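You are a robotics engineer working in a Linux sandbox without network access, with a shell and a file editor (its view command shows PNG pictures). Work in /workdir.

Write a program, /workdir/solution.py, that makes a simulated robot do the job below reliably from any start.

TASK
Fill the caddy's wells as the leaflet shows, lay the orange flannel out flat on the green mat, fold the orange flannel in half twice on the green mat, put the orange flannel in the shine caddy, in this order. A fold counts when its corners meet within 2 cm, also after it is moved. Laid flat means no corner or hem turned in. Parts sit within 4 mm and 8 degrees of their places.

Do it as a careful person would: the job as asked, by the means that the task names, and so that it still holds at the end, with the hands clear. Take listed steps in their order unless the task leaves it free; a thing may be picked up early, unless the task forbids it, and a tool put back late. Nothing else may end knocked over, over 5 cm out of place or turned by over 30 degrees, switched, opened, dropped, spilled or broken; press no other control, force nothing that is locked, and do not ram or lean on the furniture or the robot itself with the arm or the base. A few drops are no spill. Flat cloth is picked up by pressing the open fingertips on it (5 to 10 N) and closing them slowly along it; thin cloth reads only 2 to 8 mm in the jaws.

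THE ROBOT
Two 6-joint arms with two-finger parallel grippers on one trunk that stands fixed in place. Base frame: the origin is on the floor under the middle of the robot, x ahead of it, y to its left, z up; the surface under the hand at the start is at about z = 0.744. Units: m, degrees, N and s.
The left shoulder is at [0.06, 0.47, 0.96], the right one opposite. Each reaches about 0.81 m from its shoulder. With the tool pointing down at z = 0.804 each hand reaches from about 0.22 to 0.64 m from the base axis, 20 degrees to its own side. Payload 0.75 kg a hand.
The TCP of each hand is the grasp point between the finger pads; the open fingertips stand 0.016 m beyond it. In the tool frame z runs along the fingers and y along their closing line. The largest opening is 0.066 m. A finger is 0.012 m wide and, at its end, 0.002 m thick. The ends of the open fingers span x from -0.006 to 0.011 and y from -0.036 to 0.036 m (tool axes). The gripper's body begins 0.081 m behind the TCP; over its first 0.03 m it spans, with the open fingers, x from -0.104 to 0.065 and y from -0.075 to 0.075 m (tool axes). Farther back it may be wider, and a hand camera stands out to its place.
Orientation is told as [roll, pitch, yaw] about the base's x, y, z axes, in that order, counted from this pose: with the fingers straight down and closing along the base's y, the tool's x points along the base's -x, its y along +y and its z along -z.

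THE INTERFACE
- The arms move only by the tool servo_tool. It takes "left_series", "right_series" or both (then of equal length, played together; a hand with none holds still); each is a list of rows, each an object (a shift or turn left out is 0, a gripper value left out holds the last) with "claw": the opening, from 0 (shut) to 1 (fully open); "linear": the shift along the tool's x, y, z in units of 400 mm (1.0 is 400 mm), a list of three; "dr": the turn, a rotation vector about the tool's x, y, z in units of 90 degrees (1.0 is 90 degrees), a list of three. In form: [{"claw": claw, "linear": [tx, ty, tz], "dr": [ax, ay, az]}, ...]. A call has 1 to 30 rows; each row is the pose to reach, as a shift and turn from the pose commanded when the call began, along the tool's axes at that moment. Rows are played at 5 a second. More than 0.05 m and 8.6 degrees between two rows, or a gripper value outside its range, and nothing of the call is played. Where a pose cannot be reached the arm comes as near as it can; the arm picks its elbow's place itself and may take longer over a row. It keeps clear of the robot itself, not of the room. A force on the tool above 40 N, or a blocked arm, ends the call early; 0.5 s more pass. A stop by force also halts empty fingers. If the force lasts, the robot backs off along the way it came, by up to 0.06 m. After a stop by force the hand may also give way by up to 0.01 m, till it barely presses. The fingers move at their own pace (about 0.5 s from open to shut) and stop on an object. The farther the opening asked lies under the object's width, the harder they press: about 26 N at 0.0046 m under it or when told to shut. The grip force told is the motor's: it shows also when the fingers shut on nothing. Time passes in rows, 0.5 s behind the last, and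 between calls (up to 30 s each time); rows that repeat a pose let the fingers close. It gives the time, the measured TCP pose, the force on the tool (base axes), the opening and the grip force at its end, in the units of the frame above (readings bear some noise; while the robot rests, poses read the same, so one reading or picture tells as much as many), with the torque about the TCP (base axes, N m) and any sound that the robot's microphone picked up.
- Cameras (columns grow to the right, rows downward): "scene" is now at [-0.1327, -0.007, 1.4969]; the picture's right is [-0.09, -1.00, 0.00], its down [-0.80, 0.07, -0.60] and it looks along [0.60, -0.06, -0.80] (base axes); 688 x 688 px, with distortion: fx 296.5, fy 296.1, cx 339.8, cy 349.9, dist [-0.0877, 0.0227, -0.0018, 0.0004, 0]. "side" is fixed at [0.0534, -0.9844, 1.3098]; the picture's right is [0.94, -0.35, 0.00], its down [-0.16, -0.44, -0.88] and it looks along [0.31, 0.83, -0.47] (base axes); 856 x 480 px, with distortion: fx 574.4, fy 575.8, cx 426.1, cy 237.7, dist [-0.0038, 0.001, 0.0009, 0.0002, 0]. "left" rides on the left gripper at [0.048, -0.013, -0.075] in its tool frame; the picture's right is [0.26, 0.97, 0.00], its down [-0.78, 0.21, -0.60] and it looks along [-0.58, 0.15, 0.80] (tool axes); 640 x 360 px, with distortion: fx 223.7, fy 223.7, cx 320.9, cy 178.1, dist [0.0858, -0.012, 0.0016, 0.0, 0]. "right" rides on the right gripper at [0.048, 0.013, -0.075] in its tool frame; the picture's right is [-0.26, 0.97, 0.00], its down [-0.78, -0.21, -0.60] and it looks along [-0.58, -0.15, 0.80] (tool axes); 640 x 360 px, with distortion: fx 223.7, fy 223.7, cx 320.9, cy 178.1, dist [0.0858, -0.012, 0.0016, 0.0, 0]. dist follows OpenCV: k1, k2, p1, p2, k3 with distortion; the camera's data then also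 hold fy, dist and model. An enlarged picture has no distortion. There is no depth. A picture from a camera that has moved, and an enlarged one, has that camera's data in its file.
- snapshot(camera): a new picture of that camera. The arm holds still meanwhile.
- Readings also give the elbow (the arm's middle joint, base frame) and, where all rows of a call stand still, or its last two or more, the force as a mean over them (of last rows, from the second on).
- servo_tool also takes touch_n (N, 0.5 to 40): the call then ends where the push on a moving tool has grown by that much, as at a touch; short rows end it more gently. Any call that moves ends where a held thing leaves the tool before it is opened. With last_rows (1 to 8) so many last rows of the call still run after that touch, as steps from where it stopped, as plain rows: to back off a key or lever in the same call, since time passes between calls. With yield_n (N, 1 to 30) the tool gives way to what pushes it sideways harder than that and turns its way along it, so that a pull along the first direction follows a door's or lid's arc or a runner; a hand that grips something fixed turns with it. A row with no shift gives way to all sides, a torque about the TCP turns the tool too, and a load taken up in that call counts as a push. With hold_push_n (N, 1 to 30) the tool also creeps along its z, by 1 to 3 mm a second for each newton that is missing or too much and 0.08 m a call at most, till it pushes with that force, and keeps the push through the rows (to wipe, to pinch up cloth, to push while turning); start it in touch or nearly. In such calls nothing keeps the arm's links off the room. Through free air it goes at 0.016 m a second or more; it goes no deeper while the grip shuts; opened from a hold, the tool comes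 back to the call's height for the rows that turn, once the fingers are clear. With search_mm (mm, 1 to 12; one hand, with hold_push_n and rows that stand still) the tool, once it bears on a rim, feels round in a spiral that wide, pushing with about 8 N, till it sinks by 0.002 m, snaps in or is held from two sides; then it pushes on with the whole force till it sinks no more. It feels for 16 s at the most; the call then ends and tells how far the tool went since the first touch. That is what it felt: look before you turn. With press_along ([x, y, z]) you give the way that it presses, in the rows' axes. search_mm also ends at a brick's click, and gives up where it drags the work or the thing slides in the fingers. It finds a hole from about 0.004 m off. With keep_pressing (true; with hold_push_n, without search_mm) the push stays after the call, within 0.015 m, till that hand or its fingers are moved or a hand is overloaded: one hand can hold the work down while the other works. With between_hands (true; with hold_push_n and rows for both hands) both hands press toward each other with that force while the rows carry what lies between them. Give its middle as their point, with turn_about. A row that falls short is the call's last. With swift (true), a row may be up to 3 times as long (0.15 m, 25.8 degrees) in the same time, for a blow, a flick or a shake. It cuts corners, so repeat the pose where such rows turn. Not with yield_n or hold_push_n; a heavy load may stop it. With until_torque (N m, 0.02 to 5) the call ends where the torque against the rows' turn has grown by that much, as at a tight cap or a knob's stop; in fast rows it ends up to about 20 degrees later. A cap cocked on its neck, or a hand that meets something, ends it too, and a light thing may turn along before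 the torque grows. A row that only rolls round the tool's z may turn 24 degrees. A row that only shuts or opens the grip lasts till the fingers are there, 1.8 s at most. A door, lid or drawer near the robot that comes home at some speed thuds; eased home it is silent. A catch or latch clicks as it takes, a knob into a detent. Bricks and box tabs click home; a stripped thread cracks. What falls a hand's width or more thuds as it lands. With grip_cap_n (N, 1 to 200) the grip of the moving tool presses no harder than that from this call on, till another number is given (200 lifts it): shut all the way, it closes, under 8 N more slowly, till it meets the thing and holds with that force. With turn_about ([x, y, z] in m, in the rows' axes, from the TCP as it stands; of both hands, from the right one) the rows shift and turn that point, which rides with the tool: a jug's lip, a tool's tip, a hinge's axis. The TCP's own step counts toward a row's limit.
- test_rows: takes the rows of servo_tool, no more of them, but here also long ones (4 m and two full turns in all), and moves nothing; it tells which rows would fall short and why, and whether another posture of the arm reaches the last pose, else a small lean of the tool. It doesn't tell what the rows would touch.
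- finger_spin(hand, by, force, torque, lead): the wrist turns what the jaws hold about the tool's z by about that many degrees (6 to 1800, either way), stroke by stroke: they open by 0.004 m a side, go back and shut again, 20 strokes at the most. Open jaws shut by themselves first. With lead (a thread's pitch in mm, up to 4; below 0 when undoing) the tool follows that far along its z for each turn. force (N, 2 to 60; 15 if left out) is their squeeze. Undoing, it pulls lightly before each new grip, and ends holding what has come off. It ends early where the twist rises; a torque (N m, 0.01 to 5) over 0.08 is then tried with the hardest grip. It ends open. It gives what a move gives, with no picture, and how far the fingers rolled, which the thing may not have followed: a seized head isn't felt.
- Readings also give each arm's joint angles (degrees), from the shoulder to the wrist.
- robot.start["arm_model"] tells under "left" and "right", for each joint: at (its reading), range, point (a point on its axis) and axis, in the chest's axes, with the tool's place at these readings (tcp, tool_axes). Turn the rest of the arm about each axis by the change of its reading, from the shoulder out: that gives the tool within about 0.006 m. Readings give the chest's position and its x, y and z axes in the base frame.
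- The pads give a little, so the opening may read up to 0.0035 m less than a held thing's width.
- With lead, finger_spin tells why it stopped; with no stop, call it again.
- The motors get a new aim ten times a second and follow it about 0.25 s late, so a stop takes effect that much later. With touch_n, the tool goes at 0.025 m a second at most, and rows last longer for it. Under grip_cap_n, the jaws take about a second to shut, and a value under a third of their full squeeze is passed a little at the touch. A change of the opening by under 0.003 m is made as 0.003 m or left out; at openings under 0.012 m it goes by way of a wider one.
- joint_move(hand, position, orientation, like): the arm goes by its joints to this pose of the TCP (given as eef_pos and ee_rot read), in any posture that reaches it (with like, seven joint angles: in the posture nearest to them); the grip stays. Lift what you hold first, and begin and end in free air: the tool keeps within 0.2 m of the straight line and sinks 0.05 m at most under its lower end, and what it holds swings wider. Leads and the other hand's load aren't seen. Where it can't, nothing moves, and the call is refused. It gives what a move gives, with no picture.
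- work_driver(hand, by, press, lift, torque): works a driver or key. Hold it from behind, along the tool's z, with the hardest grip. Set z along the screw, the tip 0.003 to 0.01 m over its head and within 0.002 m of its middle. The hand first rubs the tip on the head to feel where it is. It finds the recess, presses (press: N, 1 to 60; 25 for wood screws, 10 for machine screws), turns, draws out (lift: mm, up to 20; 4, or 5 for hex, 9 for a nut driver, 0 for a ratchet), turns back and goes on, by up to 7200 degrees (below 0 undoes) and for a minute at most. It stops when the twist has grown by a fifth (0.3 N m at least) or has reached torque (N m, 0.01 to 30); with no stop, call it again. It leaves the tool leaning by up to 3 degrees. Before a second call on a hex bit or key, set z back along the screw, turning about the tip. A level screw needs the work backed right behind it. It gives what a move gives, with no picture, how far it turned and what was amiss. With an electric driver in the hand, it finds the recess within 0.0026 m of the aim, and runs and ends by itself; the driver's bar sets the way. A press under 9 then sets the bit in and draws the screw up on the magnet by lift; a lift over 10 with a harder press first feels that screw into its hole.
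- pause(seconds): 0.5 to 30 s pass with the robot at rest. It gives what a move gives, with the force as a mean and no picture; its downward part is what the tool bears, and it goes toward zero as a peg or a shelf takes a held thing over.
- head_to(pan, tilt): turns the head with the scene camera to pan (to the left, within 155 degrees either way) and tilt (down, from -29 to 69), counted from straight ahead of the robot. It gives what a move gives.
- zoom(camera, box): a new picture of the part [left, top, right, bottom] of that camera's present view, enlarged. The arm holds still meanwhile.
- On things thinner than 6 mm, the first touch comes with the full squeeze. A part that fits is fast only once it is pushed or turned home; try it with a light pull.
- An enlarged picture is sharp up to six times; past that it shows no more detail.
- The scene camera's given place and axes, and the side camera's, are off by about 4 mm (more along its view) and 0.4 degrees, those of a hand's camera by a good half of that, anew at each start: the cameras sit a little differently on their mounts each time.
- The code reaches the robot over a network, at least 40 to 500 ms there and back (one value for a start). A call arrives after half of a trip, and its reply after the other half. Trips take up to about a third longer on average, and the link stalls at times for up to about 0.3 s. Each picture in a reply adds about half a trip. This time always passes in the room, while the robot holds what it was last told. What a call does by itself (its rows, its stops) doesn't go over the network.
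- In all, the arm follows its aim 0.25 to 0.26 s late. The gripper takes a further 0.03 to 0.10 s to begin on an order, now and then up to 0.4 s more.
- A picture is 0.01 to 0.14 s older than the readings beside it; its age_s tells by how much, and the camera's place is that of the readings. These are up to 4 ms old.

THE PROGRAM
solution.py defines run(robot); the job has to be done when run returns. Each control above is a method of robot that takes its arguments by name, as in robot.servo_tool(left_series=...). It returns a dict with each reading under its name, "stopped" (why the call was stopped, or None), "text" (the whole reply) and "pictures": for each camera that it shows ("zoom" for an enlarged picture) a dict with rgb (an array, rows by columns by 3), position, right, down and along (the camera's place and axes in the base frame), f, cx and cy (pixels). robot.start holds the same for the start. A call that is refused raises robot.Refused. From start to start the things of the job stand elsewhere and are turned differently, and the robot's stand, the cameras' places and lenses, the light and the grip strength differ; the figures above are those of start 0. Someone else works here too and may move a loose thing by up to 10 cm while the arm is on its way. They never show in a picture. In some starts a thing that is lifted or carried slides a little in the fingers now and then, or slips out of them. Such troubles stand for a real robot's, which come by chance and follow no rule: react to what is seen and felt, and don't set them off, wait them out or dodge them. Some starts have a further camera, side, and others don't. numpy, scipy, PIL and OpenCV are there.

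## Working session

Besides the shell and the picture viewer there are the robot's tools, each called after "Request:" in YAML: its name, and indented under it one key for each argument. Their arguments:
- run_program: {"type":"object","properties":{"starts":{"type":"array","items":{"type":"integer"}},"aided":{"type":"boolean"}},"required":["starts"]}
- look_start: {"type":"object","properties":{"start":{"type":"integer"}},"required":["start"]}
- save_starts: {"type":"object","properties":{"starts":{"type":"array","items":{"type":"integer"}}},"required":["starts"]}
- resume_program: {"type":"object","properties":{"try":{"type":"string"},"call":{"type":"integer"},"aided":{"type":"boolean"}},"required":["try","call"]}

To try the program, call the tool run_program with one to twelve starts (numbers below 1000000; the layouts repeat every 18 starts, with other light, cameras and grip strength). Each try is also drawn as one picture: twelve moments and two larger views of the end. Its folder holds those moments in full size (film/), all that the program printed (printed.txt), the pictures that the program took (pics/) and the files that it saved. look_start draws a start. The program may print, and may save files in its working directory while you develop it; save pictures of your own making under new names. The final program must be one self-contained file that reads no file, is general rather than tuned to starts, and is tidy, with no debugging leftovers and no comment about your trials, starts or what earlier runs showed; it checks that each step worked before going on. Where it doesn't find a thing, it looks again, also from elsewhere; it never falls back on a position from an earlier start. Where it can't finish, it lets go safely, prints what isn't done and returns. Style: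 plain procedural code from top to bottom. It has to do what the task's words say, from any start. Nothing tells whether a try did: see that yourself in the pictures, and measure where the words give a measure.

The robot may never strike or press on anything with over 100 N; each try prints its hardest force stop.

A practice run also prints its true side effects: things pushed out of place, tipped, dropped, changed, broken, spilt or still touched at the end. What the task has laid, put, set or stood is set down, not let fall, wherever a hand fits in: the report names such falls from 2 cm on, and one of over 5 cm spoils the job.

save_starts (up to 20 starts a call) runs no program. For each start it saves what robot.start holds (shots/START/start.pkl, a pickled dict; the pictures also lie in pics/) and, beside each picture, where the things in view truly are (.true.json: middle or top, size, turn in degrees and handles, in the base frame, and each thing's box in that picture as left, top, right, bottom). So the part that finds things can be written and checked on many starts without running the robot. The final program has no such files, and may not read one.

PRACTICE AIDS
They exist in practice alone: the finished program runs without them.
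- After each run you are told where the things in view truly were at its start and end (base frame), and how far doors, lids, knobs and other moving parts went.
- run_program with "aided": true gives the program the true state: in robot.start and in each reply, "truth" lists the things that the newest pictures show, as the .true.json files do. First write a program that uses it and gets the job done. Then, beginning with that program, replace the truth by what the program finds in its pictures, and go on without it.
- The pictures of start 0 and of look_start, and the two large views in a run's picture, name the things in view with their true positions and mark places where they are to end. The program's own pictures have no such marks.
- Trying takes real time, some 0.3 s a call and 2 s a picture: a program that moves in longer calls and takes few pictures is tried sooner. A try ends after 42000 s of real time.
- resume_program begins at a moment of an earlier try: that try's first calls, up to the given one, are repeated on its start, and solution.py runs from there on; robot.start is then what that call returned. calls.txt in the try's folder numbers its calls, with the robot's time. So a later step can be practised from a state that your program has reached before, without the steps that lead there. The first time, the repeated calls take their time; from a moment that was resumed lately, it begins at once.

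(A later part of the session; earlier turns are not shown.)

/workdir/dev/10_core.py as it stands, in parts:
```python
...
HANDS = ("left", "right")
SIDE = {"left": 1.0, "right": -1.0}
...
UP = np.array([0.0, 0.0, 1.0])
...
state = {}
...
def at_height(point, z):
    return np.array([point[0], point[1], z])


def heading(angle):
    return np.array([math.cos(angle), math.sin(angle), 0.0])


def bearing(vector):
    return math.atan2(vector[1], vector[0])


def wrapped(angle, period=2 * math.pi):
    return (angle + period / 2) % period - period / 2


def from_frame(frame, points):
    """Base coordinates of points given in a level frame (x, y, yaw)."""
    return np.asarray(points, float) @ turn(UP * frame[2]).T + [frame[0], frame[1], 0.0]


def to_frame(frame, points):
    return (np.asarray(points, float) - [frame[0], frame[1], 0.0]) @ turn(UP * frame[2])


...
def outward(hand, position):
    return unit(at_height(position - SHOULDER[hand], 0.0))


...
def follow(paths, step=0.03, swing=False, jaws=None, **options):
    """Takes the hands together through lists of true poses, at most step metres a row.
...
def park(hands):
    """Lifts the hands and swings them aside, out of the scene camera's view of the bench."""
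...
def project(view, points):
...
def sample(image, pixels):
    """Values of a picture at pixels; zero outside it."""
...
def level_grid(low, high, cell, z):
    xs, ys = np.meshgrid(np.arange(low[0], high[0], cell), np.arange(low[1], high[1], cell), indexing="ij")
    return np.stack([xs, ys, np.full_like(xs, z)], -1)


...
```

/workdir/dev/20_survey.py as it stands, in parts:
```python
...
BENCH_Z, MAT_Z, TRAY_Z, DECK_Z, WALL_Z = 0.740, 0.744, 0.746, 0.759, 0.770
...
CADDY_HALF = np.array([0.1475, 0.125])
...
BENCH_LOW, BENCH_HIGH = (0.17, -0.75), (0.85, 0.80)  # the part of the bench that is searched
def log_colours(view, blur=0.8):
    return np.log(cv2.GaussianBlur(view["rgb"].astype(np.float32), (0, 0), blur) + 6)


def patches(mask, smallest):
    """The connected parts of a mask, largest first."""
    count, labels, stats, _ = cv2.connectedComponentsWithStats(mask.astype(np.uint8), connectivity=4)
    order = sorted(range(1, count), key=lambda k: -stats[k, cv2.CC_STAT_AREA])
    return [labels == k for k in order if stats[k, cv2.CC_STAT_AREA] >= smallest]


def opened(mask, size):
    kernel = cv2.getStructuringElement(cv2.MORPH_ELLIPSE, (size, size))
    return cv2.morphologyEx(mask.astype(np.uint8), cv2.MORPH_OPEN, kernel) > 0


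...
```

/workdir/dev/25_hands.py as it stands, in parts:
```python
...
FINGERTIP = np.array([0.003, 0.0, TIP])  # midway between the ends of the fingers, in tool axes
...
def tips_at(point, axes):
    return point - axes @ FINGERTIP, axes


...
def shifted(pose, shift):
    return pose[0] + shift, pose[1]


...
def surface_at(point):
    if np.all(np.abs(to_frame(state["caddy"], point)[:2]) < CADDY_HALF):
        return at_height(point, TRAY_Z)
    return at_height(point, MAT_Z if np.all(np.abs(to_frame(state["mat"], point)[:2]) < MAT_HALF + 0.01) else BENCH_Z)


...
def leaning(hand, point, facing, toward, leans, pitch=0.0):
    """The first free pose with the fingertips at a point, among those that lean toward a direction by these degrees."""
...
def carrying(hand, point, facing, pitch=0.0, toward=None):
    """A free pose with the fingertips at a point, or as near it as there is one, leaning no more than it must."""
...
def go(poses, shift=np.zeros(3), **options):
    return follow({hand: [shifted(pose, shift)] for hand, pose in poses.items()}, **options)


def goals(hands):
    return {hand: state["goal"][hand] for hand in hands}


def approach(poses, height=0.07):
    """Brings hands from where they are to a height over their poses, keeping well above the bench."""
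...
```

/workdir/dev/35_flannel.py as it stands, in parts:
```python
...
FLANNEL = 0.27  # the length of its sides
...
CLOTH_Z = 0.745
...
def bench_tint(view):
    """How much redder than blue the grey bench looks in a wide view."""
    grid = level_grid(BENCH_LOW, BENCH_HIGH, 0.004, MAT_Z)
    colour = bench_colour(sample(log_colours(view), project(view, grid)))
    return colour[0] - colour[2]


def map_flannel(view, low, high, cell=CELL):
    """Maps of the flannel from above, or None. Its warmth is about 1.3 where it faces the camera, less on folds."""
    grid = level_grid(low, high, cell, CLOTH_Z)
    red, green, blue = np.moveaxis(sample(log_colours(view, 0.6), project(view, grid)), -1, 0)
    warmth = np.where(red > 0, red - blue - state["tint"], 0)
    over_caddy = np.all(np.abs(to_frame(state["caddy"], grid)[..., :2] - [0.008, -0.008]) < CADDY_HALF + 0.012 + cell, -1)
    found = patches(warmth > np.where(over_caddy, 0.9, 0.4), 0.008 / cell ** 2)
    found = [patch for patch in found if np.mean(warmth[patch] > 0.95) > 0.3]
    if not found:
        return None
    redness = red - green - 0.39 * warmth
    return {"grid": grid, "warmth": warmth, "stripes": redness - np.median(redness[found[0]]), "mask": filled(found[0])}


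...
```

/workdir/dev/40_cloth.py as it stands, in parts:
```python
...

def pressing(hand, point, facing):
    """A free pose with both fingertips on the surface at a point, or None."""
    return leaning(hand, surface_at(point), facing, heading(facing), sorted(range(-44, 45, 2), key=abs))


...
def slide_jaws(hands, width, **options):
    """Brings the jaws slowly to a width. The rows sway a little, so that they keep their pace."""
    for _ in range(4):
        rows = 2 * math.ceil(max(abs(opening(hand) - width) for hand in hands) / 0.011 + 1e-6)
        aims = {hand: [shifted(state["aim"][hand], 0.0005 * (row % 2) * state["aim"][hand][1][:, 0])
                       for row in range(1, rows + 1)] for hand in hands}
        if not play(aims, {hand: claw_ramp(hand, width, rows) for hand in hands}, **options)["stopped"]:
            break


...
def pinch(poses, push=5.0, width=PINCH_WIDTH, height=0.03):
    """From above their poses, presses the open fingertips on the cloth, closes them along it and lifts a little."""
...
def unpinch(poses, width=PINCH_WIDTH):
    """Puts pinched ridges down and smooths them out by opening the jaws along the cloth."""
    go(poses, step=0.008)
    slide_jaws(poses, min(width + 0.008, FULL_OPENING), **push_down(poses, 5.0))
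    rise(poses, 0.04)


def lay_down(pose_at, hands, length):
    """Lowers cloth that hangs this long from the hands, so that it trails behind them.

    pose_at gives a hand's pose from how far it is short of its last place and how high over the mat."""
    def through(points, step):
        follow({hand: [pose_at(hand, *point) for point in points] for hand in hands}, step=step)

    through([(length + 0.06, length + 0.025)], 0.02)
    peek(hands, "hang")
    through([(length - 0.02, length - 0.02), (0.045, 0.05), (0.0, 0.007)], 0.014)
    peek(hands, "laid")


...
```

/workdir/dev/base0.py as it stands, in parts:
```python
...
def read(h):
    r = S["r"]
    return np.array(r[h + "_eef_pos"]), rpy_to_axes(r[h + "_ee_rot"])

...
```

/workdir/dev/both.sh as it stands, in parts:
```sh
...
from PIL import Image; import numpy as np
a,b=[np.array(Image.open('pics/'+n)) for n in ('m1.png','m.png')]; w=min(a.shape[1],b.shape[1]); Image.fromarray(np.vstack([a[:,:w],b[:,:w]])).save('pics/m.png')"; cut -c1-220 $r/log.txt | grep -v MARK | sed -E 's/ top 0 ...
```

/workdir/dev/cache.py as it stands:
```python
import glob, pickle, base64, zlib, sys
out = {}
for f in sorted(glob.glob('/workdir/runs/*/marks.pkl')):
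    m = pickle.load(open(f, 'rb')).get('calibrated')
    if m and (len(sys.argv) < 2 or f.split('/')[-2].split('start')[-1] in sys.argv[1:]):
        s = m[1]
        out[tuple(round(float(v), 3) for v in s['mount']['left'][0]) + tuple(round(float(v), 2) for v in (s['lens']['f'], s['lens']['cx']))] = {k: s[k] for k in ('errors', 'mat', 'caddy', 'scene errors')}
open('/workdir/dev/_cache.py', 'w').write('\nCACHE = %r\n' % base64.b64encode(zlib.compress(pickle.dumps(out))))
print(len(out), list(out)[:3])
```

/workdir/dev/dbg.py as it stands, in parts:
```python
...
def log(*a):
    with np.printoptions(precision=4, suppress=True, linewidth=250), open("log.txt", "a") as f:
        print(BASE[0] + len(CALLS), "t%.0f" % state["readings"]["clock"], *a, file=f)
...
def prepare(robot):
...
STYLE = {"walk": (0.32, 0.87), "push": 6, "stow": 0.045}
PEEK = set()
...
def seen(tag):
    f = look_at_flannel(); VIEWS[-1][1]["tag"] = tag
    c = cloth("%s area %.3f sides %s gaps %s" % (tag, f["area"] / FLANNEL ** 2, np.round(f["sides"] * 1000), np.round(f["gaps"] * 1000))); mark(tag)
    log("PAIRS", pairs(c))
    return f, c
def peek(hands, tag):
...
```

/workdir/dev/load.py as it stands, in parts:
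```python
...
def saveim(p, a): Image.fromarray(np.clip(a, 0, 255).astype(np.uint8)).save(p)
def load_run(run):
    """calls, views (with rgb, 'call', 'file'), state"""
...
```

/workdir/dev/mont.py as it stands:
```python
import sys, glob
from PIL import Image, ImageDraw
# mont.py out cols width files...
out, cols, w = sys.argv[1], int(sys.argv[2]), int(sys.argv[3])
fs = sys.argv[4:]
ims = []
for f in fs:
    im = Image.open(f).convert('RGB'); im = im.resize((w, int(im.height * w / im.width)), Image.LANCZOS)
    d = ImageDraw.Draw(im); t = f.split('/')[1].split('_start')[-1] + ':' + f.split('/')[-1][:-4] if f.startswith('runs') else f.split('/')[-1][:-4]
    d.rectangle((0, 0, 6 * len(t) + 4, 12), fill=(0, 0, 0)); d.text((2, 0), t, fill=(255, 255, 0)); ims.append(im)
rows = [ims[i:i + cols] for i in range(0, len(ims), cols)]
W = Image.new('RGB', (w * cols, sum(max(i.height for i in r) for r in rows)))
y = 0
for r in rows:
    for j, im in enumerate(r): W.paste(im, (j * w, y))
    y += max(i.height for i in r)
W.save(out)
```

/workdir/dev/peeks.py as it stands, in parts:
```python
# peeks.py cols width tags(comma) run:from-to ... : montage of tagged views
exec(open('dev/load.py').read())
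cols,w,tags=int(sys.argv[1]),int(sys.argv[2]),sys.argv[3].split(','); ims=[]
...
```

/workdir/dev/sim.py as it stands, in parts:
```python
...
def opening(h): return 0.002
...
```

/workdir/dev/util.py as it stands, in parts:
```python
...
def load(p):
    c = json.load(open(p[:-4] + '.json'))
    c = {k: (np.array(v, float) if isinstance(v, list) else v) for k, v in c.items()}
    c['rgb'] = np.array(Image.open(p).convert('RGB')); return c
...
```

View /workdir/pics/m.png

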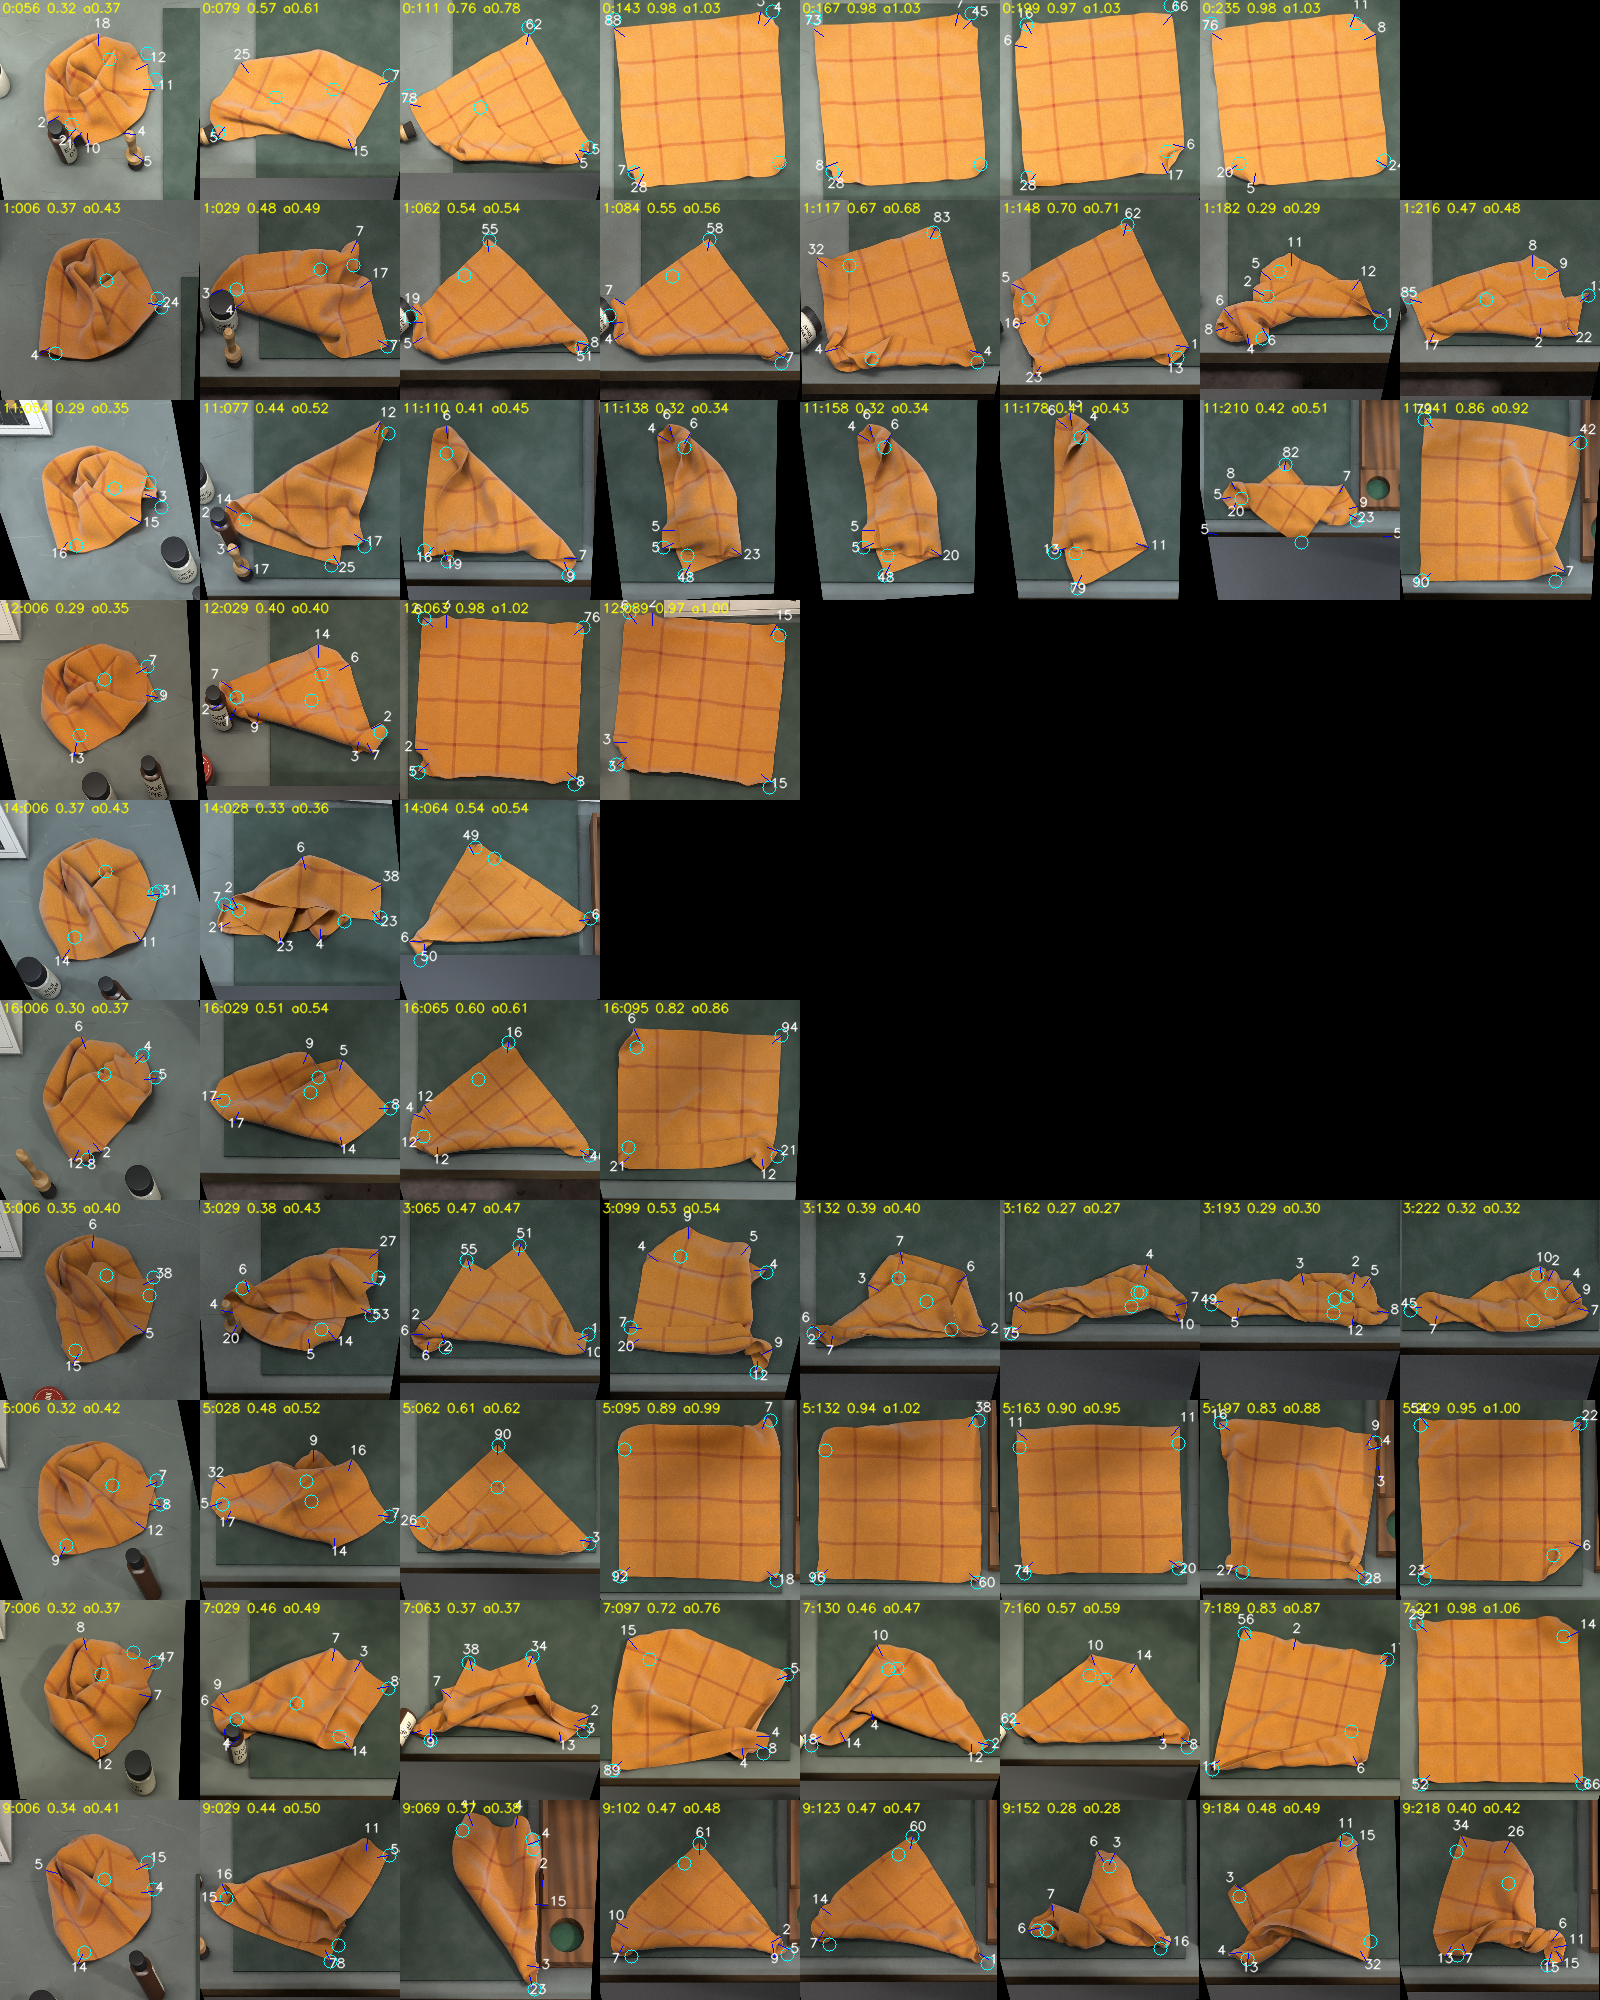

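```bash
cd /workdir && cat > dev/t16.py <<'EOF'
exec(open('dev/load.py').read())
ims=[]
for run in ('runs/009_start16','runs/009_start14'):
    calls,views,st=load_run(run); state.update(st)
    print(open(run+'/log.txt').read()[-300:])
    for v in views[-2:]:
        wide='dist' in v
        print(v['file'],wide, 'tint', bench_tint(v) if wide else None)
        if wide:
            state['tint']=bench_tint(v)
            grid=level_grid(BENCH_LOW,BENCH_HIGH,.003,CLOTH_Z)
            r,g,b=np.moveaxis(sample(log_colours(v,.6),project(v,grid)),-1,0)
            w=np.where(r>0,r-b-state['tint'],0)
            for p in patches(w>.4,.008/.003**2): print(p.sum()*.003**2, np.percentile(w[p],[10,50,90]), grid[p].mean(0))
    ims.append(v['rgb']); ims.append(cv2.resize(np.dstack([np.clip(w*150,0,255)]*3)[::-1,::-1].astype(np.uint8),(688,688)))
saveim('pics/m.png',cv2.resize(np.hstack(ims),None,fx=.6,fy=.6,interpolation=cv2.INTER_AREA))
EOF
python3 dev/t16.py
```

```text
, c = seen("look%d" % k)
                 ~~~~^^^^^^^^^^^^^^
  File "solution.py", line 1300, in seen
    f = look_at_flannel(); VIEWS[-1][1]["tag"] = tag
  File "solution.py", line 902, in look_at_flannel
    raise Trouble("the flannel was not found")
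<run_path>.Trouble: the flannel was not found


runs/009_start16/pics/132_scene.png True tint -0.023845196
0.317772 [0.5421 0.6634 1.1969] [ 0.482  -0.3773  0.745 ]
0.010647 [0.4685 0.6284 0.6704] [0.8029 0.0093 0.745 ]
0.009837 [0.48   0.5256 0.5407] [ 0.7927 -0.153   0.745 ]
runs/009_start16/pics/133_scene.png True tint -0.022637367
0.31780800000000003 [0.5409 0.6623 1.1939] [ 0.4819 -0.3777  0.745 ]
0.010575000000000001 [0.4704 0.6268 0.6683] [0.8031 0.0094 0.745 ]
0.009801 [0.4812 0.5251 0.5393] [ 0.7929 -0.1531  0.745 ]
, c = seen("look%d" % k)
                 ~~~~^^^^^^^^^^^^^^
  File "solution.py", line 1300, in seen
    f = look_at_flannel(); VIEWS[-1][1]["tag"] = tag
  File "solution.py", line 902, in look_at_flannel
    raise Trouble("the flannel was not found")
<run_path>.Trouble: the flannel was not found


runs/009_start14/pics/092_scene.png True tint -0.13147163
0.136296 [0.5405 0.6092 0.6475] [ 0.475  -0.6147  0.745 ]
0.096498 [0.5124 0.6438 1.0284] [0.3695 0.0305 0.745 ]
0.013329 [0.4603 0.6055 0.6488] [0.6541 0.0334 0.745 ]
0.011682 [0.4753 0.5254 0.5392] [ 0.6484 -0.1303  0.745 ]
runs/009_start14/pics/093_scene.png True tint -0.13144827
0.13636800000000002 [0.5406 0.6089 0.6471] [ 0.4751 -0.6147  0.745 ]
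0.096516 [0.5133 0.6433 1.026 ] [0.3695 0.0306 0.745 ]
0.013293000000000001 [0.4597 0.6064 0.6475] [0.6541 0.0333 0.745 ]
0.011691 [0.4758 0.5229 0.5373] [ 0.6484 -0.1303  0.745 ]
```

View /workdir/pics/m.png

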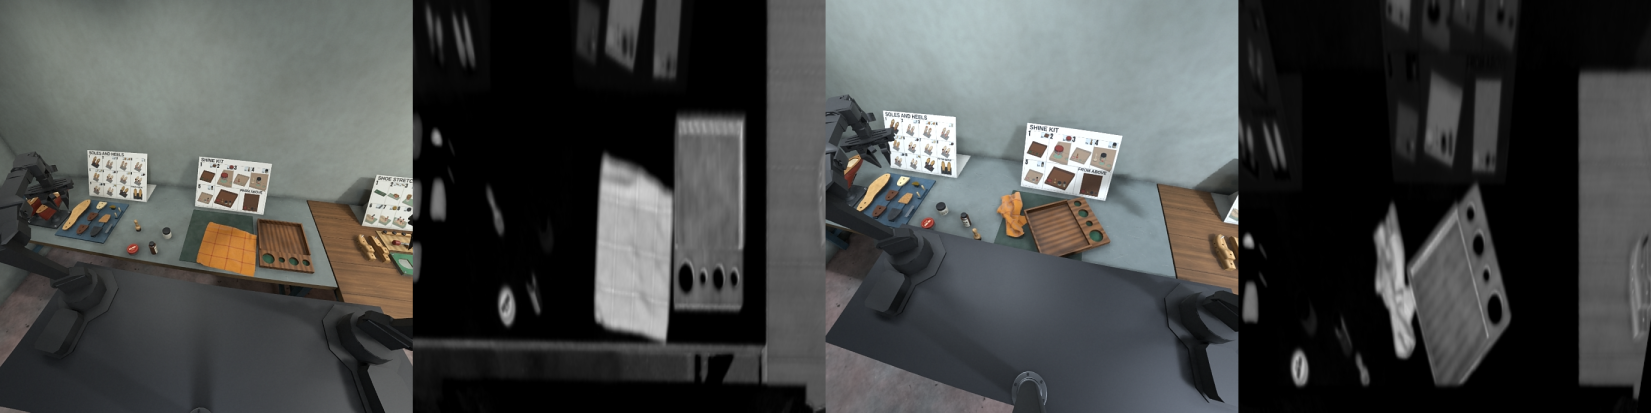

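```bash
cd /workdir && python3 - <<'EOF'
import re
p='dev/35_flannel.py'; s=open(p).read()
old=s[s.index("    found = patches(warmth > np.where(over_caddy"):s.index("    if not found:\n        return None\n    redness")]
new='''    cores = patches(opened(warmth > 0.9, 3), 0.0004 / cell ** 2)
    near = cv2.distanceTransform(np.uint8(~np.any(cores, 0)), cv2.DIST_L2, 3) * cell < 0.012 if cores else False
    found = patches(near & (warmth > np.where(over_caddy, 0.9, 0.4)), 0.008 / cell ** 2)
'''
s=s.replace(old,new); open(p,'w').write(s)

p='dev/40_cloth.py'; s=open(p).read()
s=s.replace('''        aims = {hand: [shifted(state["aim"][hand], 0.0005 * (row % 2) * state["aim"][hand][1][:, 0])
                       for row in range(1, rows + 1)] for hand in hands}''','''        aims = {hand: [shifted(state["aim"][hand], 0.0006 * min(row, rows + 1 - row + 0.5) * state["aim"][hand][1][:, 0])
                       for row in range(1, rows + 1)] for hand in hands}''')
s=s.replace('''def pressing(hand, point, facing):
    """A free pose with both fingertips on the surface at a point, or None."""
    return leaning(hand, surface_at(point), facing, heading(facing), sorted(range(-44, 45, 2), key=abs))
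''','''def pressing(hand, point, facing, pitch=0):
    """A free pose with both fingertips on the surface at a point, pitched about as asked, or None."""
    return leaning(hand, surface_at(point), facing, heading(facing),
                   sorted(range(-44, 45, 2), key=lambda lean: abs(lean - pitch)))
''')
s=s.replace('''def lay_down(pose_at, hands, length):''','''def lay_down(pose_at, hands, length, drag=0.02, last=0.007):''')
s=s.replace('''    through([(length + 0.06, length + 0.025)], 0.02)
    peek(hands, "hang")
    through([(length - 0.02, length - 0.02), (0.045, 0.05), (0.0, 0.007)], 0.014)
''','''    through([(length + drag + 0.04, length + 0.025)], 0.025)
    peek(hands, "hang")
    through([(length + drag - 0.04, length - 0.02), (drag + 0.03, 0.05), (0.02, last + 0.012), (0.0, last)], 0.016)
''')
open(p,'w').write(s)
EOF
cat > dev/50_flatten.py <<'EOF'


# ---------------------------------------------------------------- laying the flannel flat

DIAGONAL = FLANNEL * math.sqrt(2)
BEAK = 0.034  # how far inside a corner it is pinched, across its diagonal
BEAK_WIDTH = 0.04


def work_place():
    """The frame on the mat where the flannel is laid: as near the middle between the arms as the mat allows."""
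    wanted = to_frame(state["mat"], [0.37, 0.0, 0.0])
    return np.r_[from_frame(state["mat"], np.clip(wanted, -0.03, 0.03))[:2], state["mat"][2]]


def tip_grip(hand, tip, depth=BEAK, pitch=0):
    """A pose that raises a ridge along the middle of a tip, or as nearly along it as the arm allows, or None."""
    point = tip["point"] + depth * tip["inward"]
    if np.all(np.abs(to_frame(state["caddy"], point)[:2]) < CADDY_HALF + 0.03):
        return None
    options = []
    for offset in range(-180, 180, 15):
        facing = bearing(tip["inward"]) + math.radians(offset)
        roll = wrapped(facing - bearing(outward(hand, point)))
        pose = pressing(hand, point, facing, pitch) if abs(roll) < 2.6 else None
        if pose is not None:
            lean = math.asin(pose[1][:, 2] @ heading(facing)) - math.radians(pitch)
            options.append((abs(wrapped(offset, 180)) / 45 + (roll / 2.5) ** 2 + (lean / 0.6) ** 2, pose))
    return min(options, key=lambda option: option[0])[1] if options else None


def facing_of(hand):
    return bearing(np.cross(state["goal"][hand][1][:, 1], UP))


def held_point(hand):
    position, axes = state["goal"][hand]
    return position + axes @ FINGERTIP


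def holding(hands):
    return all(opening(hand) > 0.001 for hand in hands)


def take(poses, width=BEAK_WIDTH):
    approach(poses)
    pinch(poses, width=width)
    return holding(poses)


def put_down(hands, width=BEAK_WIDTH):
    """Stands the hands on the bench where they are and smooths out what they hold."""
    poses = {}
    for hand in hands:
        point = held_point(hand)
        poses[hand] = pressing(hand, point, facing_of(hand)) or tips_at(surface_at(point), state["goal"][hand][1])
    unpinch(poses, width)


def trail(hand, end, way, facing, drag):
    """Lifts the held flannel till it hangs free and trails it along the bench, so that a corner lies farthest behind."""
    length = DIAGONAL - BEAK

    def pose_at(_, short, height):
        return carrying(hand, surface_at(end) - short * way + height * UP, facing)

    point, start = held_point(hand), end - (length + drag + 0.04) * way
    turning = wrapped(facing - bearing(outward(hand, start))) - wrapped(facing_of(hand) - bearing(outward(hand, point)))
    follow({hand: [carrying(hand, at_height(point + share * (start - point), z), facing_of(hand) + share * turning
                            + wrapped(bearing(outward(hand, point + share * (start - point))) - bearing(outward(hand, point))))
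                   for share, z in ((0.0, 0.86), (0.1, 1.0), (0.3, 1.12), (0.6, 1.13), (0.9, 1.12))]}, step=0.035)
    lay_down(pose_at, [hand], length, drag, 0.012)


def farthest_tip(flannel, point):
    return max(flannel["tips"], key=lambda tip: np.linalg.norm(tip["point"] - point))


def spread(pose_at, span, length, drag):
    """Lifts what both hands hold, turns it to hang as pose_at has it and lays it down."""
    go(goals(HANDS), 0.06 * UP, step=0.02)
    starts = {hand: held_point(hand) for hand in HANDS}
    facings = {hand: facing_of(hand) for hand in HANDS}
    ends = {hand: pose_at(hand, length + drag + 0.04, length + 0.025) for hand in HANDS}
    ends = {hand: (pose[0] + pose[1] @ FINGERTIP, bearing(np.cross(pose[1][:, 1], UP))) for hand, pose in ends.items()}
    first, last = starts["left"] - starts["right"], ends["left"][0] - ends["right"][0]
    paths = {hand: [] for hand in HANDS}
    for share, rise in ((0.05, 0.5), (0.25, 0.95), (0.5, 1.0), (0.75, 1.0)):
        middle = sum(starts[hand] + np.array([share, share, rise]) * (ends[hand][0] - starts[hand]) for hand in HANDS) / 2
        across = heading(bearing(first) + share * wrapped(bearing(last) - bearing(first)))
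        half = (np.linalg.norm(first) + share * (span - np.linalg.norm(first))) / 2
        for hand in HANDS:
            paths[hand].append(carrying(hand, middle + SIDE[hand] * half * across,
                                        facings[hand] + share * wrapped(ends[hand][1] - facings[hand]), STYLE["pitch"]))
    follow(paths, step=0.03)
    lay_down(pose_at, HANDS, length, drag, 0.012)


def open_out(flannel):
    """Finds a corner, then the one opposite, spreads the flannel between them as a triangle and opens that."""
    place, mat = work_place(), state["mat"]
    lane = max(mat[0] - 0.08, 0.34)
    left, ahead = heading(math.pi / 2), heading(place[2])
    tip = max(flannel["tips"], key=lambda tip: -tip["point"][1])
    if not take({"left": tip_grip("left", tip)}):
        return
    trail("left", np.array([lane, 0.04, 0.0]), -left, facing_of("left"), 0.06)
    put_down(["left"])
    park(["left"])
    tip = farthest_tip(seen("look drag")[0], np.array([lane, 0.04, CLOTH_Z]))
    if not take({"left": tip_grip("left", tip)}):
        return
    trail("left", np.array([lane, max(mat[1] - 0.12, -0.07) + DIAGONAL - BEAK, 0.0]), left, -math.pi / 2, 0.06)
    tip = farthest_tip(seen("look kite")[0], held_point("left"))
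    if not take({"right": tip_grip("right", tip)}):
        return
    span = DIAGONAL - 2 * BEAK - 0.004
    apex = np.array([max(0.28, mat[0] - 0.17), max(0.0, mat[1] + 0.01), MAT_Z])
    spread(lambda hand, short, height: carrying(hand, apex + [DIAGONAL / 2 - short, SIDE[hand] * span / 2, height],
                                                -SIDE[hand] * math.pi / 2, STYLE["pitch"]), span, DIAGONAL / 2, 0.03)
    put_down(["right"])
    park(["right"])
    tip = min(seen("look triangle")[0]["tips"], key=lambda tip: np.linalg.norm(tip["point"] - apex))
    if not take({"right": tip_grip("right", tip, pitch=STYLE["pitch"])}):
        return
    span = FLANNEL - math.sqrt(2) * BEAK - 0.003
    spread(lambda hand, short, height: carrying(hand, from_frame(place, [short - span / 2, SIDE[hand] * span / 2, MAT_Z + height]),
                                                place[2] - SIDE[hand] * math.pi / 4, STYLE["pitch"]), span, FLANNEL - 0.02, 0.03)
    put_down(HANDS)
    park(HANDS)
EOF
sed -i 's/^STYLE = .*/STYLE = {"walk": (0.32, 0.87), "push": 6, "stow": 0.045, "pitch": 10}/' dev/dbg.py
cat > dev/e16.py <<'EOF'

@guarded
def run(robot):
    prepare(robot)
    f, c = seen("look")
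    PEEK.update(["hang"])
    open_out(f)
    f, c = seen("look square")
EOF
python3 dev/cache.py; cat dev/sim.py; cat dev/t12.py; python3 - <<'EOF'
import json
for s in range(18):
    t={t['name']:t for t in json.load(open(f'/workdir/shots/{s}/pics/000_scene.true.json'))['things']}
    f=t['orange flannel']; print(s, t['green mat']['top'][:2], f['centre'][:2], [ (k[:6],v.get('top',v.get('centre'))[:2]) for k,v in t.items() if any(w in k for w in ('tin','daub','jar','bottle'))])
EOF
```

```text
10 [(0.047, -0.012, -0.076, 305.5, 339.8), (0.048, -0.013, -0.076, 317.0, 339.8), (0.047, -0.013, -0.076, 351.3, 339.8)]
# kinematic dry run of the cloth code on recorded flannels
exec(open('dev/tips.py').read().split("if __name__")[0])
import time
STYLE = {"depth": 0.028, "depth2": 0.025, "rise": 0.002, "apex": 0.8}
def log(*a): pass
def peek(*a): pass
TRACE=[]
def play(aims, claws=None, **o):
    for h,p in aims.items():
        for pose in p:
            q=joints_of(h,*pose); TRACE.append((h,q,pose))
        state['aim'][h]=p[-1]
    return {'stopped':None}
def hand_pose(h): return state['goal'][h]
def opening(h): return 0.002
def reset_aim(h): pass
def take_stock(h): pass
for run in sys.argv[1:]:
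    for f in flannels(run):
        park(HANDS); TRACE.clear(); t=time.time()
        pair=best_pair(f); t1=time.time()-t
        if pair is None or abs(f['middle'][1]-state['mat'][1])>.2: drag_out(f); w='drag'
        else: spread(pair); w='spread'
        park(HANDS)
        out=[]
        for h in HANDS:
            q=np.array([x[1] for x in TRACE if x[0]==h]); out.append((np.degrees(np.abs(np.diff(q,axis=0)).max(0)).round(),np.degrees(q[:,5].min()).round(),np.degrees(q[:,5].max()).round(), int(((q<JOINT_LOW-.06)|(q>JOINT_HIGH+.06)).any(1).sum())))
        print(run[-7:],w,'%.1f %.1f'%(t1,time.time()-t),len(TRACE),out, f['sides'].round(3), f['gaps'].round(3))
exec(open('dev/t10.py').read().split("if __name__")[0])
ims=[];ALL={}
for run in sorted(glob.glob('runs/005*')):
    calls,views,st=fixviews(run)
    a,b=spot_mat(views[0]),spot_caddy(views[0]); res=fit_survey(views[1:3],a,b)
    print(run[-7:],state['mat']-st['mat'],state['caddy']-st['caddy'],state['scene errors'],len(res),np.median(abs(res)).round(2),(abs(res)>1.5).sum())
    for h in HANDS:
        hv=[v for v in views if v.get('hand')==h and 'dist' in v]; t=time.time()
        e,m=fit_arm(hv[:8]); 
        print('   ',h,len(m),np.median(abs(m)).round(2),(abs(m)>1.5).sum(),'q',np.degrees(e[:6]).round(1),'k',e[7:12].round(3),'b',np.degrees(e[15:18]).round(2),'foot',(e[18:21]*1e3).round(1),'tool',(e[21:24]*1e3).round(1),'cam',(e[24:27]*1e3).round(1),np.degrees(e[27:]).round(2),round(time.time()-t,1))
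        if run.endswith('t4'):
          for v in (hv[3],hv[10]):
            v=corrected_hand(v,e); f=free_of_fingers(v); im=np.clip(v['rgb']*(.7+.3*f[...,None])+30*(1-f[...,None])*[1,0,0],0,255).astype(np.uint8)
            for P,U,N in (mat_edges(v,state['mat'],4,f),caddy_edges(v,state['caddy'],4,f,range(4)),tip_edges(v,4)):
                for u in U: cv2.circle(im,tuple(int(round(a)) for a in u),1,(255,0,255),-1)
            ims.append(im)
saveim('pics/a.png',np.vstack([np.hstack(ims[:2]),np.hstack(ims[2:])]))
0 [0.395, -0.135] [0.436, 0.156] [('wax ti', [0.269, 0.388]), ('dauber', [0.312, 0.091]), ('cream ', [0.444, 0.328]), ('edge d', [0.325, 0.207])]
1 [0.495, -0.135] [0.636, 0.19] [('wax ti', [0.344, 0.299]), ('dauber', [0.312, 0.089]), ('cream ', [0.4, 0.086]), ('edge d', [0.374, 0.156])]
2 [0.445, -0.135] [0.531, 0.164] [('wax ti', [0.357, 0.349]), ('dauber', [0.269, 0.063]), ('cream ', [0.381, 0.215]), ('edge d', [0.36, 0.147])]
3 [0.445, -0.085] [0.579, 0.285] [('wax ti', [0.38, 0.354]), ('dauber', [0.336, 0.139]), ('cream ', [0.301, 0.279]), ('edge d', [0.296, 0.374])]
4 [0.495, -0.135] [0.635, 0.192] [('wax ti', [0.343, 0.172]), ('dauber', [0.35, 0.304]), ('cream ', [0.47, 0.357]), ('edge d', [0.453, 0.155])]
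5 [0.445, 0.065] [0.593, 0.403] [('wax ti', [0.352, 0.513]), ('dauber', [0.337, 0.302]), ('cream ', [0.345, 0.402]), ('edge d', [0.435, 0.313])]
6 [0.445, -0.035] [0.558, 0.342] [('wax ti', [0.394, 0.424]), ('dauber', [0.274, 0.415]), ('cream ', [0.302, 0.221]), ('edge d', [0.315, 0.492])]
7 [0.445, -0.135] [0.548, 0.2] [('wax ti', [0.327, 0.327]), ('dauber', [0.307, 0.157]), ('cream ', [0.402, 0.125]), ('edge d', [0.305, 0.067])]
8 [0.445, -0.035] [0.556, 0.33] [('wax ti', [0.316, 0.468]), ('dauber', [0.309, 0.185]), ('cream ', [0.394, 0.194]), ('edge d', [0.406, 0.272])]
9 [0.445, 0.065] [0.589, 0.411] [('wax ti', [0.348, 0.399]), ('dauber', [0.3, 0.301]), ('cream ', [0.374, 0.479]), ('edge d', [0.424, 0.316])]
10 [0.495, -0.135] [0.651, 0.185] [('wax ti', [0.362, 0.267]), ('dauber', [0.502, 0.32]), ('cream ', [0.381, 0.115]), ('edge d', [0.475, 0.092])]
11 [0.445, 0.015] [0.534, 0.423] [('wax ti', [0.306, 0.321]), ('dauber', [0.272, 0.21]), ('cream ', [0.415, 0.285]), ('edge d', [0.326, 0.234])]
12 [0.395, -0.085] [0.496, 0.279] [('wax ti', [0.24, 0.217]), ('dauber', [0.265, 0.424]), ('cream ', [0.317, 0.267]), ('edge d', [0.333, 0.174])]
13 [0.445, -0.085] [0.583, 0.25] [('wax ti', [0.392, 0.174]), ('dauber', [0.297, 0.221]), ('cream ', [0.405, 0.387]), ('edge d', [0.305, 0.151])]
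14 [0.345, 0.065] [0.476, 0.44] [('wax ti', [0.238, 0.553]), ('dauber', [0.225, 0.315]), ('cream ', [0.325, 0.525]), ('edge d', [0.285, 0.388])]
15 [0.445, 0.015] [0.549, 0.348] [('wax ti', [0.305, 0.451]), ('dauber', [0.274, 0.308]), ('cream ', [0.338, 0.293]), ('edge d', [0.393, 0.421])]
16 [0.495, 0.015] [0.623, 0.375] [('wax ti', [0.326, 0.432]), ('dauber', [0.463, 0.463]), ('cream ', [0.451, 0.294]), ('edge d', [0.341, 0.328])]
17 [0.495, -0.135] [0.558, 0.2] [('wax ti', [0.442, 0.344]), ('dauber', [0.472, 0.154]), ('cream ', [0.358, 0.198]), ('edge d', [0.357, 0.264])]
```

```bash
cd /workdir; ls runs | grep -E '^00[1-5]'; ls runs/002_start0/pics/*.png | tr '\n' ' '; cat dev/e4.py | head -70 | cut -c1-180; python3 - <<'EOF'
import json
for t in json.load(open('/workdir/shots/0/pics/000_scene.true.json'))['things']: print(json.dumps(t)[:420])
EOF
```

```text
002_start0
003_start15
003_start6
003_start8
004_start6
005_start10
005_start14
005_start18
005_start23
005_start34
005_start4
runs/002_start0/pics/000_left.png runs/002_start0/pics/000_right.png runs/002_start0/pics/000_scene.png runs/002_start0/pics/000_side.png runs/002_start0/pics/004_scene.png runs/002_start0/pics/005_zoom.png runs/002_start0/pics/006_zoom.png runs/002_start0/pics/007_zoom.png runs/002_start0/pics/008_zoom.png 
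def cloth(tag=""):
    t = thing("orange flannel"); c = np.array(t["own_corners"])
    log("CLOTH", tag, t["lies_open"], t["own_corners"], "top", t["top_z"], "sides", np.linalg.norm(c - np.roll(c, 1, 0), axis=1))
    return c

def look(tag, centre=None, r=0.22):
    m = state["mat"] if centre is None else centre
    scene_zoom(corners_of([m[0], m[1], 0], (r, r), MAT_Z if centre is None else centre[2]))
    return cloth(tag)

def drag(hand, start, end, length):
    d = unit(end - start); facing = bearing(outward(hand, (start + end) / 2))
    p = tips_of(hand)
    follow({hand: [leaning(hand, at_height(p, 0.95), bearing(outward(hand, p))), leaning(hand, at_height(start, MAT_Z + length + 0.02), facing)]}, swing=True, step=0.04)
    look("hanging", at_height(start, 0.95), 0.25)
    path = [leaning(hand, at_height(start + s * (end - start), MAT_Z + 0.006 + h * length), facing) for s, h in ((0.15, 0.9), (0.5, 0.55), (0.9, 0.12), (1, 0))]
    follow({hand: path}, step=0.03)
    let_go([hand]); park([hand])

@guarded
def run(robot):
    begin(robot); park(HANDS); survey()
    log("mat", state["mat"], thing("green mat")["top"], "caddy", state["caddy"])
    for hand in HANDS:
        calibrate(hand); log(hand, state["errors"][hand])
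        for dx, lean in ((0.0, 0), (0.1, 25)):
            p = np.array([0.33 + dx, 0.0, MAT_Z + 0.02]); out = outward(hand, p)
            move(hand, *tips_at(p + 0.05 * UP, tool_axes(bearing(out), out * math.radians(lean))), swing=True)
            move(hand, *shifted(state["goal"][hand], -0.06 * UP), step=0.02); show(hand)
            aim = state["goal"][hand]
            move(hand, *shifted(aim, -0.022 * UP), step=0.004); show(hand, "pressed"); log("TIPS", tips_of(hand))
            move(hand, *shifted(aim, 0.05 * UP))
        park([hand])
    mark("calibrated")
    scene_zoom(corners_of([*thing("orange flannel")["centre"][:2], 0], (0.13, 0.13), MAT_Z))
    c = cloth("start"); mid = np.array(thing("orange flannel")["centre"])
    k = np.argmax(np.linalg.norm(c - mid, axis=1) - 0.3 * c[:, 0])
    p = at_height(c[k] + 0.022 * unit(mid - c[k]), BENCH_Z)
    pinch({"left": leaning("left", p, bearing(outward("left", p)))})
    hand_view("left")
    x = min(state["mat"][0] - 0.02, 0.42)
    drag("left", np.array([x, -0.17, 0]), np.array([x, 0.22, 0]), 0.35)
    c = look("dragged", np.array([x, 0.03, MAT_Z]), 0.24)
    mark("dragged")
    best = max(((i, j) for i in range(4) for j in ((i + 1) % 4, (i - 1) % 4) if c[i, 1] > -0.05 and c[j, 1] < 0.1 and c[i, 1] > c[j, 1] + 0.05),
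               key=lambda ij: np.linalg.norm(c[ij[0]] - c[ij[1]]) - 0.3 * (c[ij[0], 0] + c[ij[1], 0]))
    mid = np.array(thing("orange flannel")["centre"]); poses = {}
    for hand, k in zip(HANDS, best):
        p = at_height(c[k] + 0.022 * unit(mid - c[k]), MAT_Z)
        poses[hand] = leaning(hand, p, bearing(outward(hand, p)))
    log("pair", best)
    pinch(poses)
    for hand in HANDS: hand_view(hand)
    m = state["mat"] + [-0.03, -0.25 * state["mat"][1], 0]
    def both(x, z, half=0.11):
        return {hand: [leaning(hand, np.array([x, m[1] + SIDE[hand] * half, z]), -0.7 * SIDE[hand])] for hand in HANDS}
    follow({hand: [shifted(state["goal"][hand], 0.1 * UP)] for hand in HANDS})
    follow(both(m[0], 1.04, 0.10))
    look("two", np.array([m[0], m[1], 0.92]), 0.2)
    follow(both(m[0] + 0.13, 1.03))
    look("two", np.array([m[0] + 0.13, m[1], 0.92]), 0.2)
    for hand in HANDS: show(hand)
    legs = [both(m[0] + dx, z) for dx, z in ((0.12, 0.99), (0.0, 0.88), (-0.10, 0.78), (-0.12, 0.75))]
    follow({hand: [leg[hand][0] for leg in legs] for hand in HANDS})
    look("laid")
    let_go(HANDS); park(HANDS)
    look("released")
    mark("flat")
{"name": "wax tin", "centre": [0.269, 0.388, 0.753], "size": [0.056, 0.056, 0.027], "yaw": 8.0, "tilt": 0, "foot_top_z": [0.74, 0.767], "box": [176, 395, 199, 417]}
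{"name": "dauber", "centre": [0.312, 0.091, 0.779], "size": [0.028, 0.028, 0.078], "yaw": -24.0, "tilt": 0, "foot_top_z": [0.74, 0.818], "box": [287, 372, 298, 391]}
{"name": "cream jar", "centre": [0.444, 0.328, 0.764], "size": [0.044, 0.044, 0.048], "yaw": 154.0, "tilt": 0, "foot_top_z": [0.74, 0.788], "box": [208, 343, 227, 363]}
{"name": "edge dye bottle", "centre": [0.325, 0.207, 0.777], "size": [0.033, 0.033, 0.075], "yaw": -17.0, "tilt": 0, "foot_top_z": [0.74, 0.815], "box": [244, 370, 260, 391]}
{"name": "orange flannel", "centre": [0.436, 0.156, 0.757], "corners": [[0.343, 0.207, 0.759], [0.437, 0.058, 0.741], [0.505, 0.1, 0.753], [0.442, 0.235, 0.774]], "top_z": 0.786, "own_corners": [[0.471, 0.136, 0.741], [0.437, 0.058, 0.741], [0.481, 0.072, 0.742], [0.361, 0.2, 0.741]], "lies_open": 0.32, "box": [243, 331, 303, 381]}
{"name": "green mat", "top": [0.395, -0.135, 0.744], "size": [0.36, 0.36], "yaw": -90.0}
{"name": "caddy", "top": [0.425, -0.46, 0.746], "size": [0.23, 0.195], "yaw": -90.0}
{"name": "steel shank", "centre": [0.33, 0.473, 0.76], "size": [0.067, 0.015, 0.004], "yaw": 0.0, "tilt": 0, "foot_top_z": [0.758, 0.761], "box": [157, 378, 168, 399]}
{"name": "heel dowel", "centre": [0.423, 0.475, 0.769], "size": [0.008, 0.008, 0.04], "yaw": 0.0, "tilt": 0, "foot_top_z": [0.749, 0.789], "box": [165, 357, 171, 364]}
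```

```bash
cd /workdir && ls runs/005_start4/pics/*.png | head -12 | tr '\n' ' '; python3 dev/mont.py pics/m.png 3 600 runs/002_start0/pics/005_zoom.png runs/002_start0/pics/006_zoom.png runs/002_start0/pics/007_zoom.png runs/002_start0/pics/008_zoom.png $(ls runs/005_start4/pics/*zoom.png | sed -n 3p) $(ls runs/005_start14/pics/*zoom.png | sed -n 3p)
```

```text
runs/005_start4/pics/000_left.png runs/005_start4/pics/000_right.png runs/005_start4/pics/000_scene.png runs/005_start4/pics/000_side.png runs/005_start4/pics/005_scene.png runs/005_start4/pics/006_zoom.png runs/005_start4/pics/007_zoom.png runs/005_start4/pics/008_zoom.png runs/005_start4/pics/012_left.png runs/005_start4/pics/014_left.png runs/005_start4/pics/017_left.png runs/005_start4/pics/019_left.png 
```

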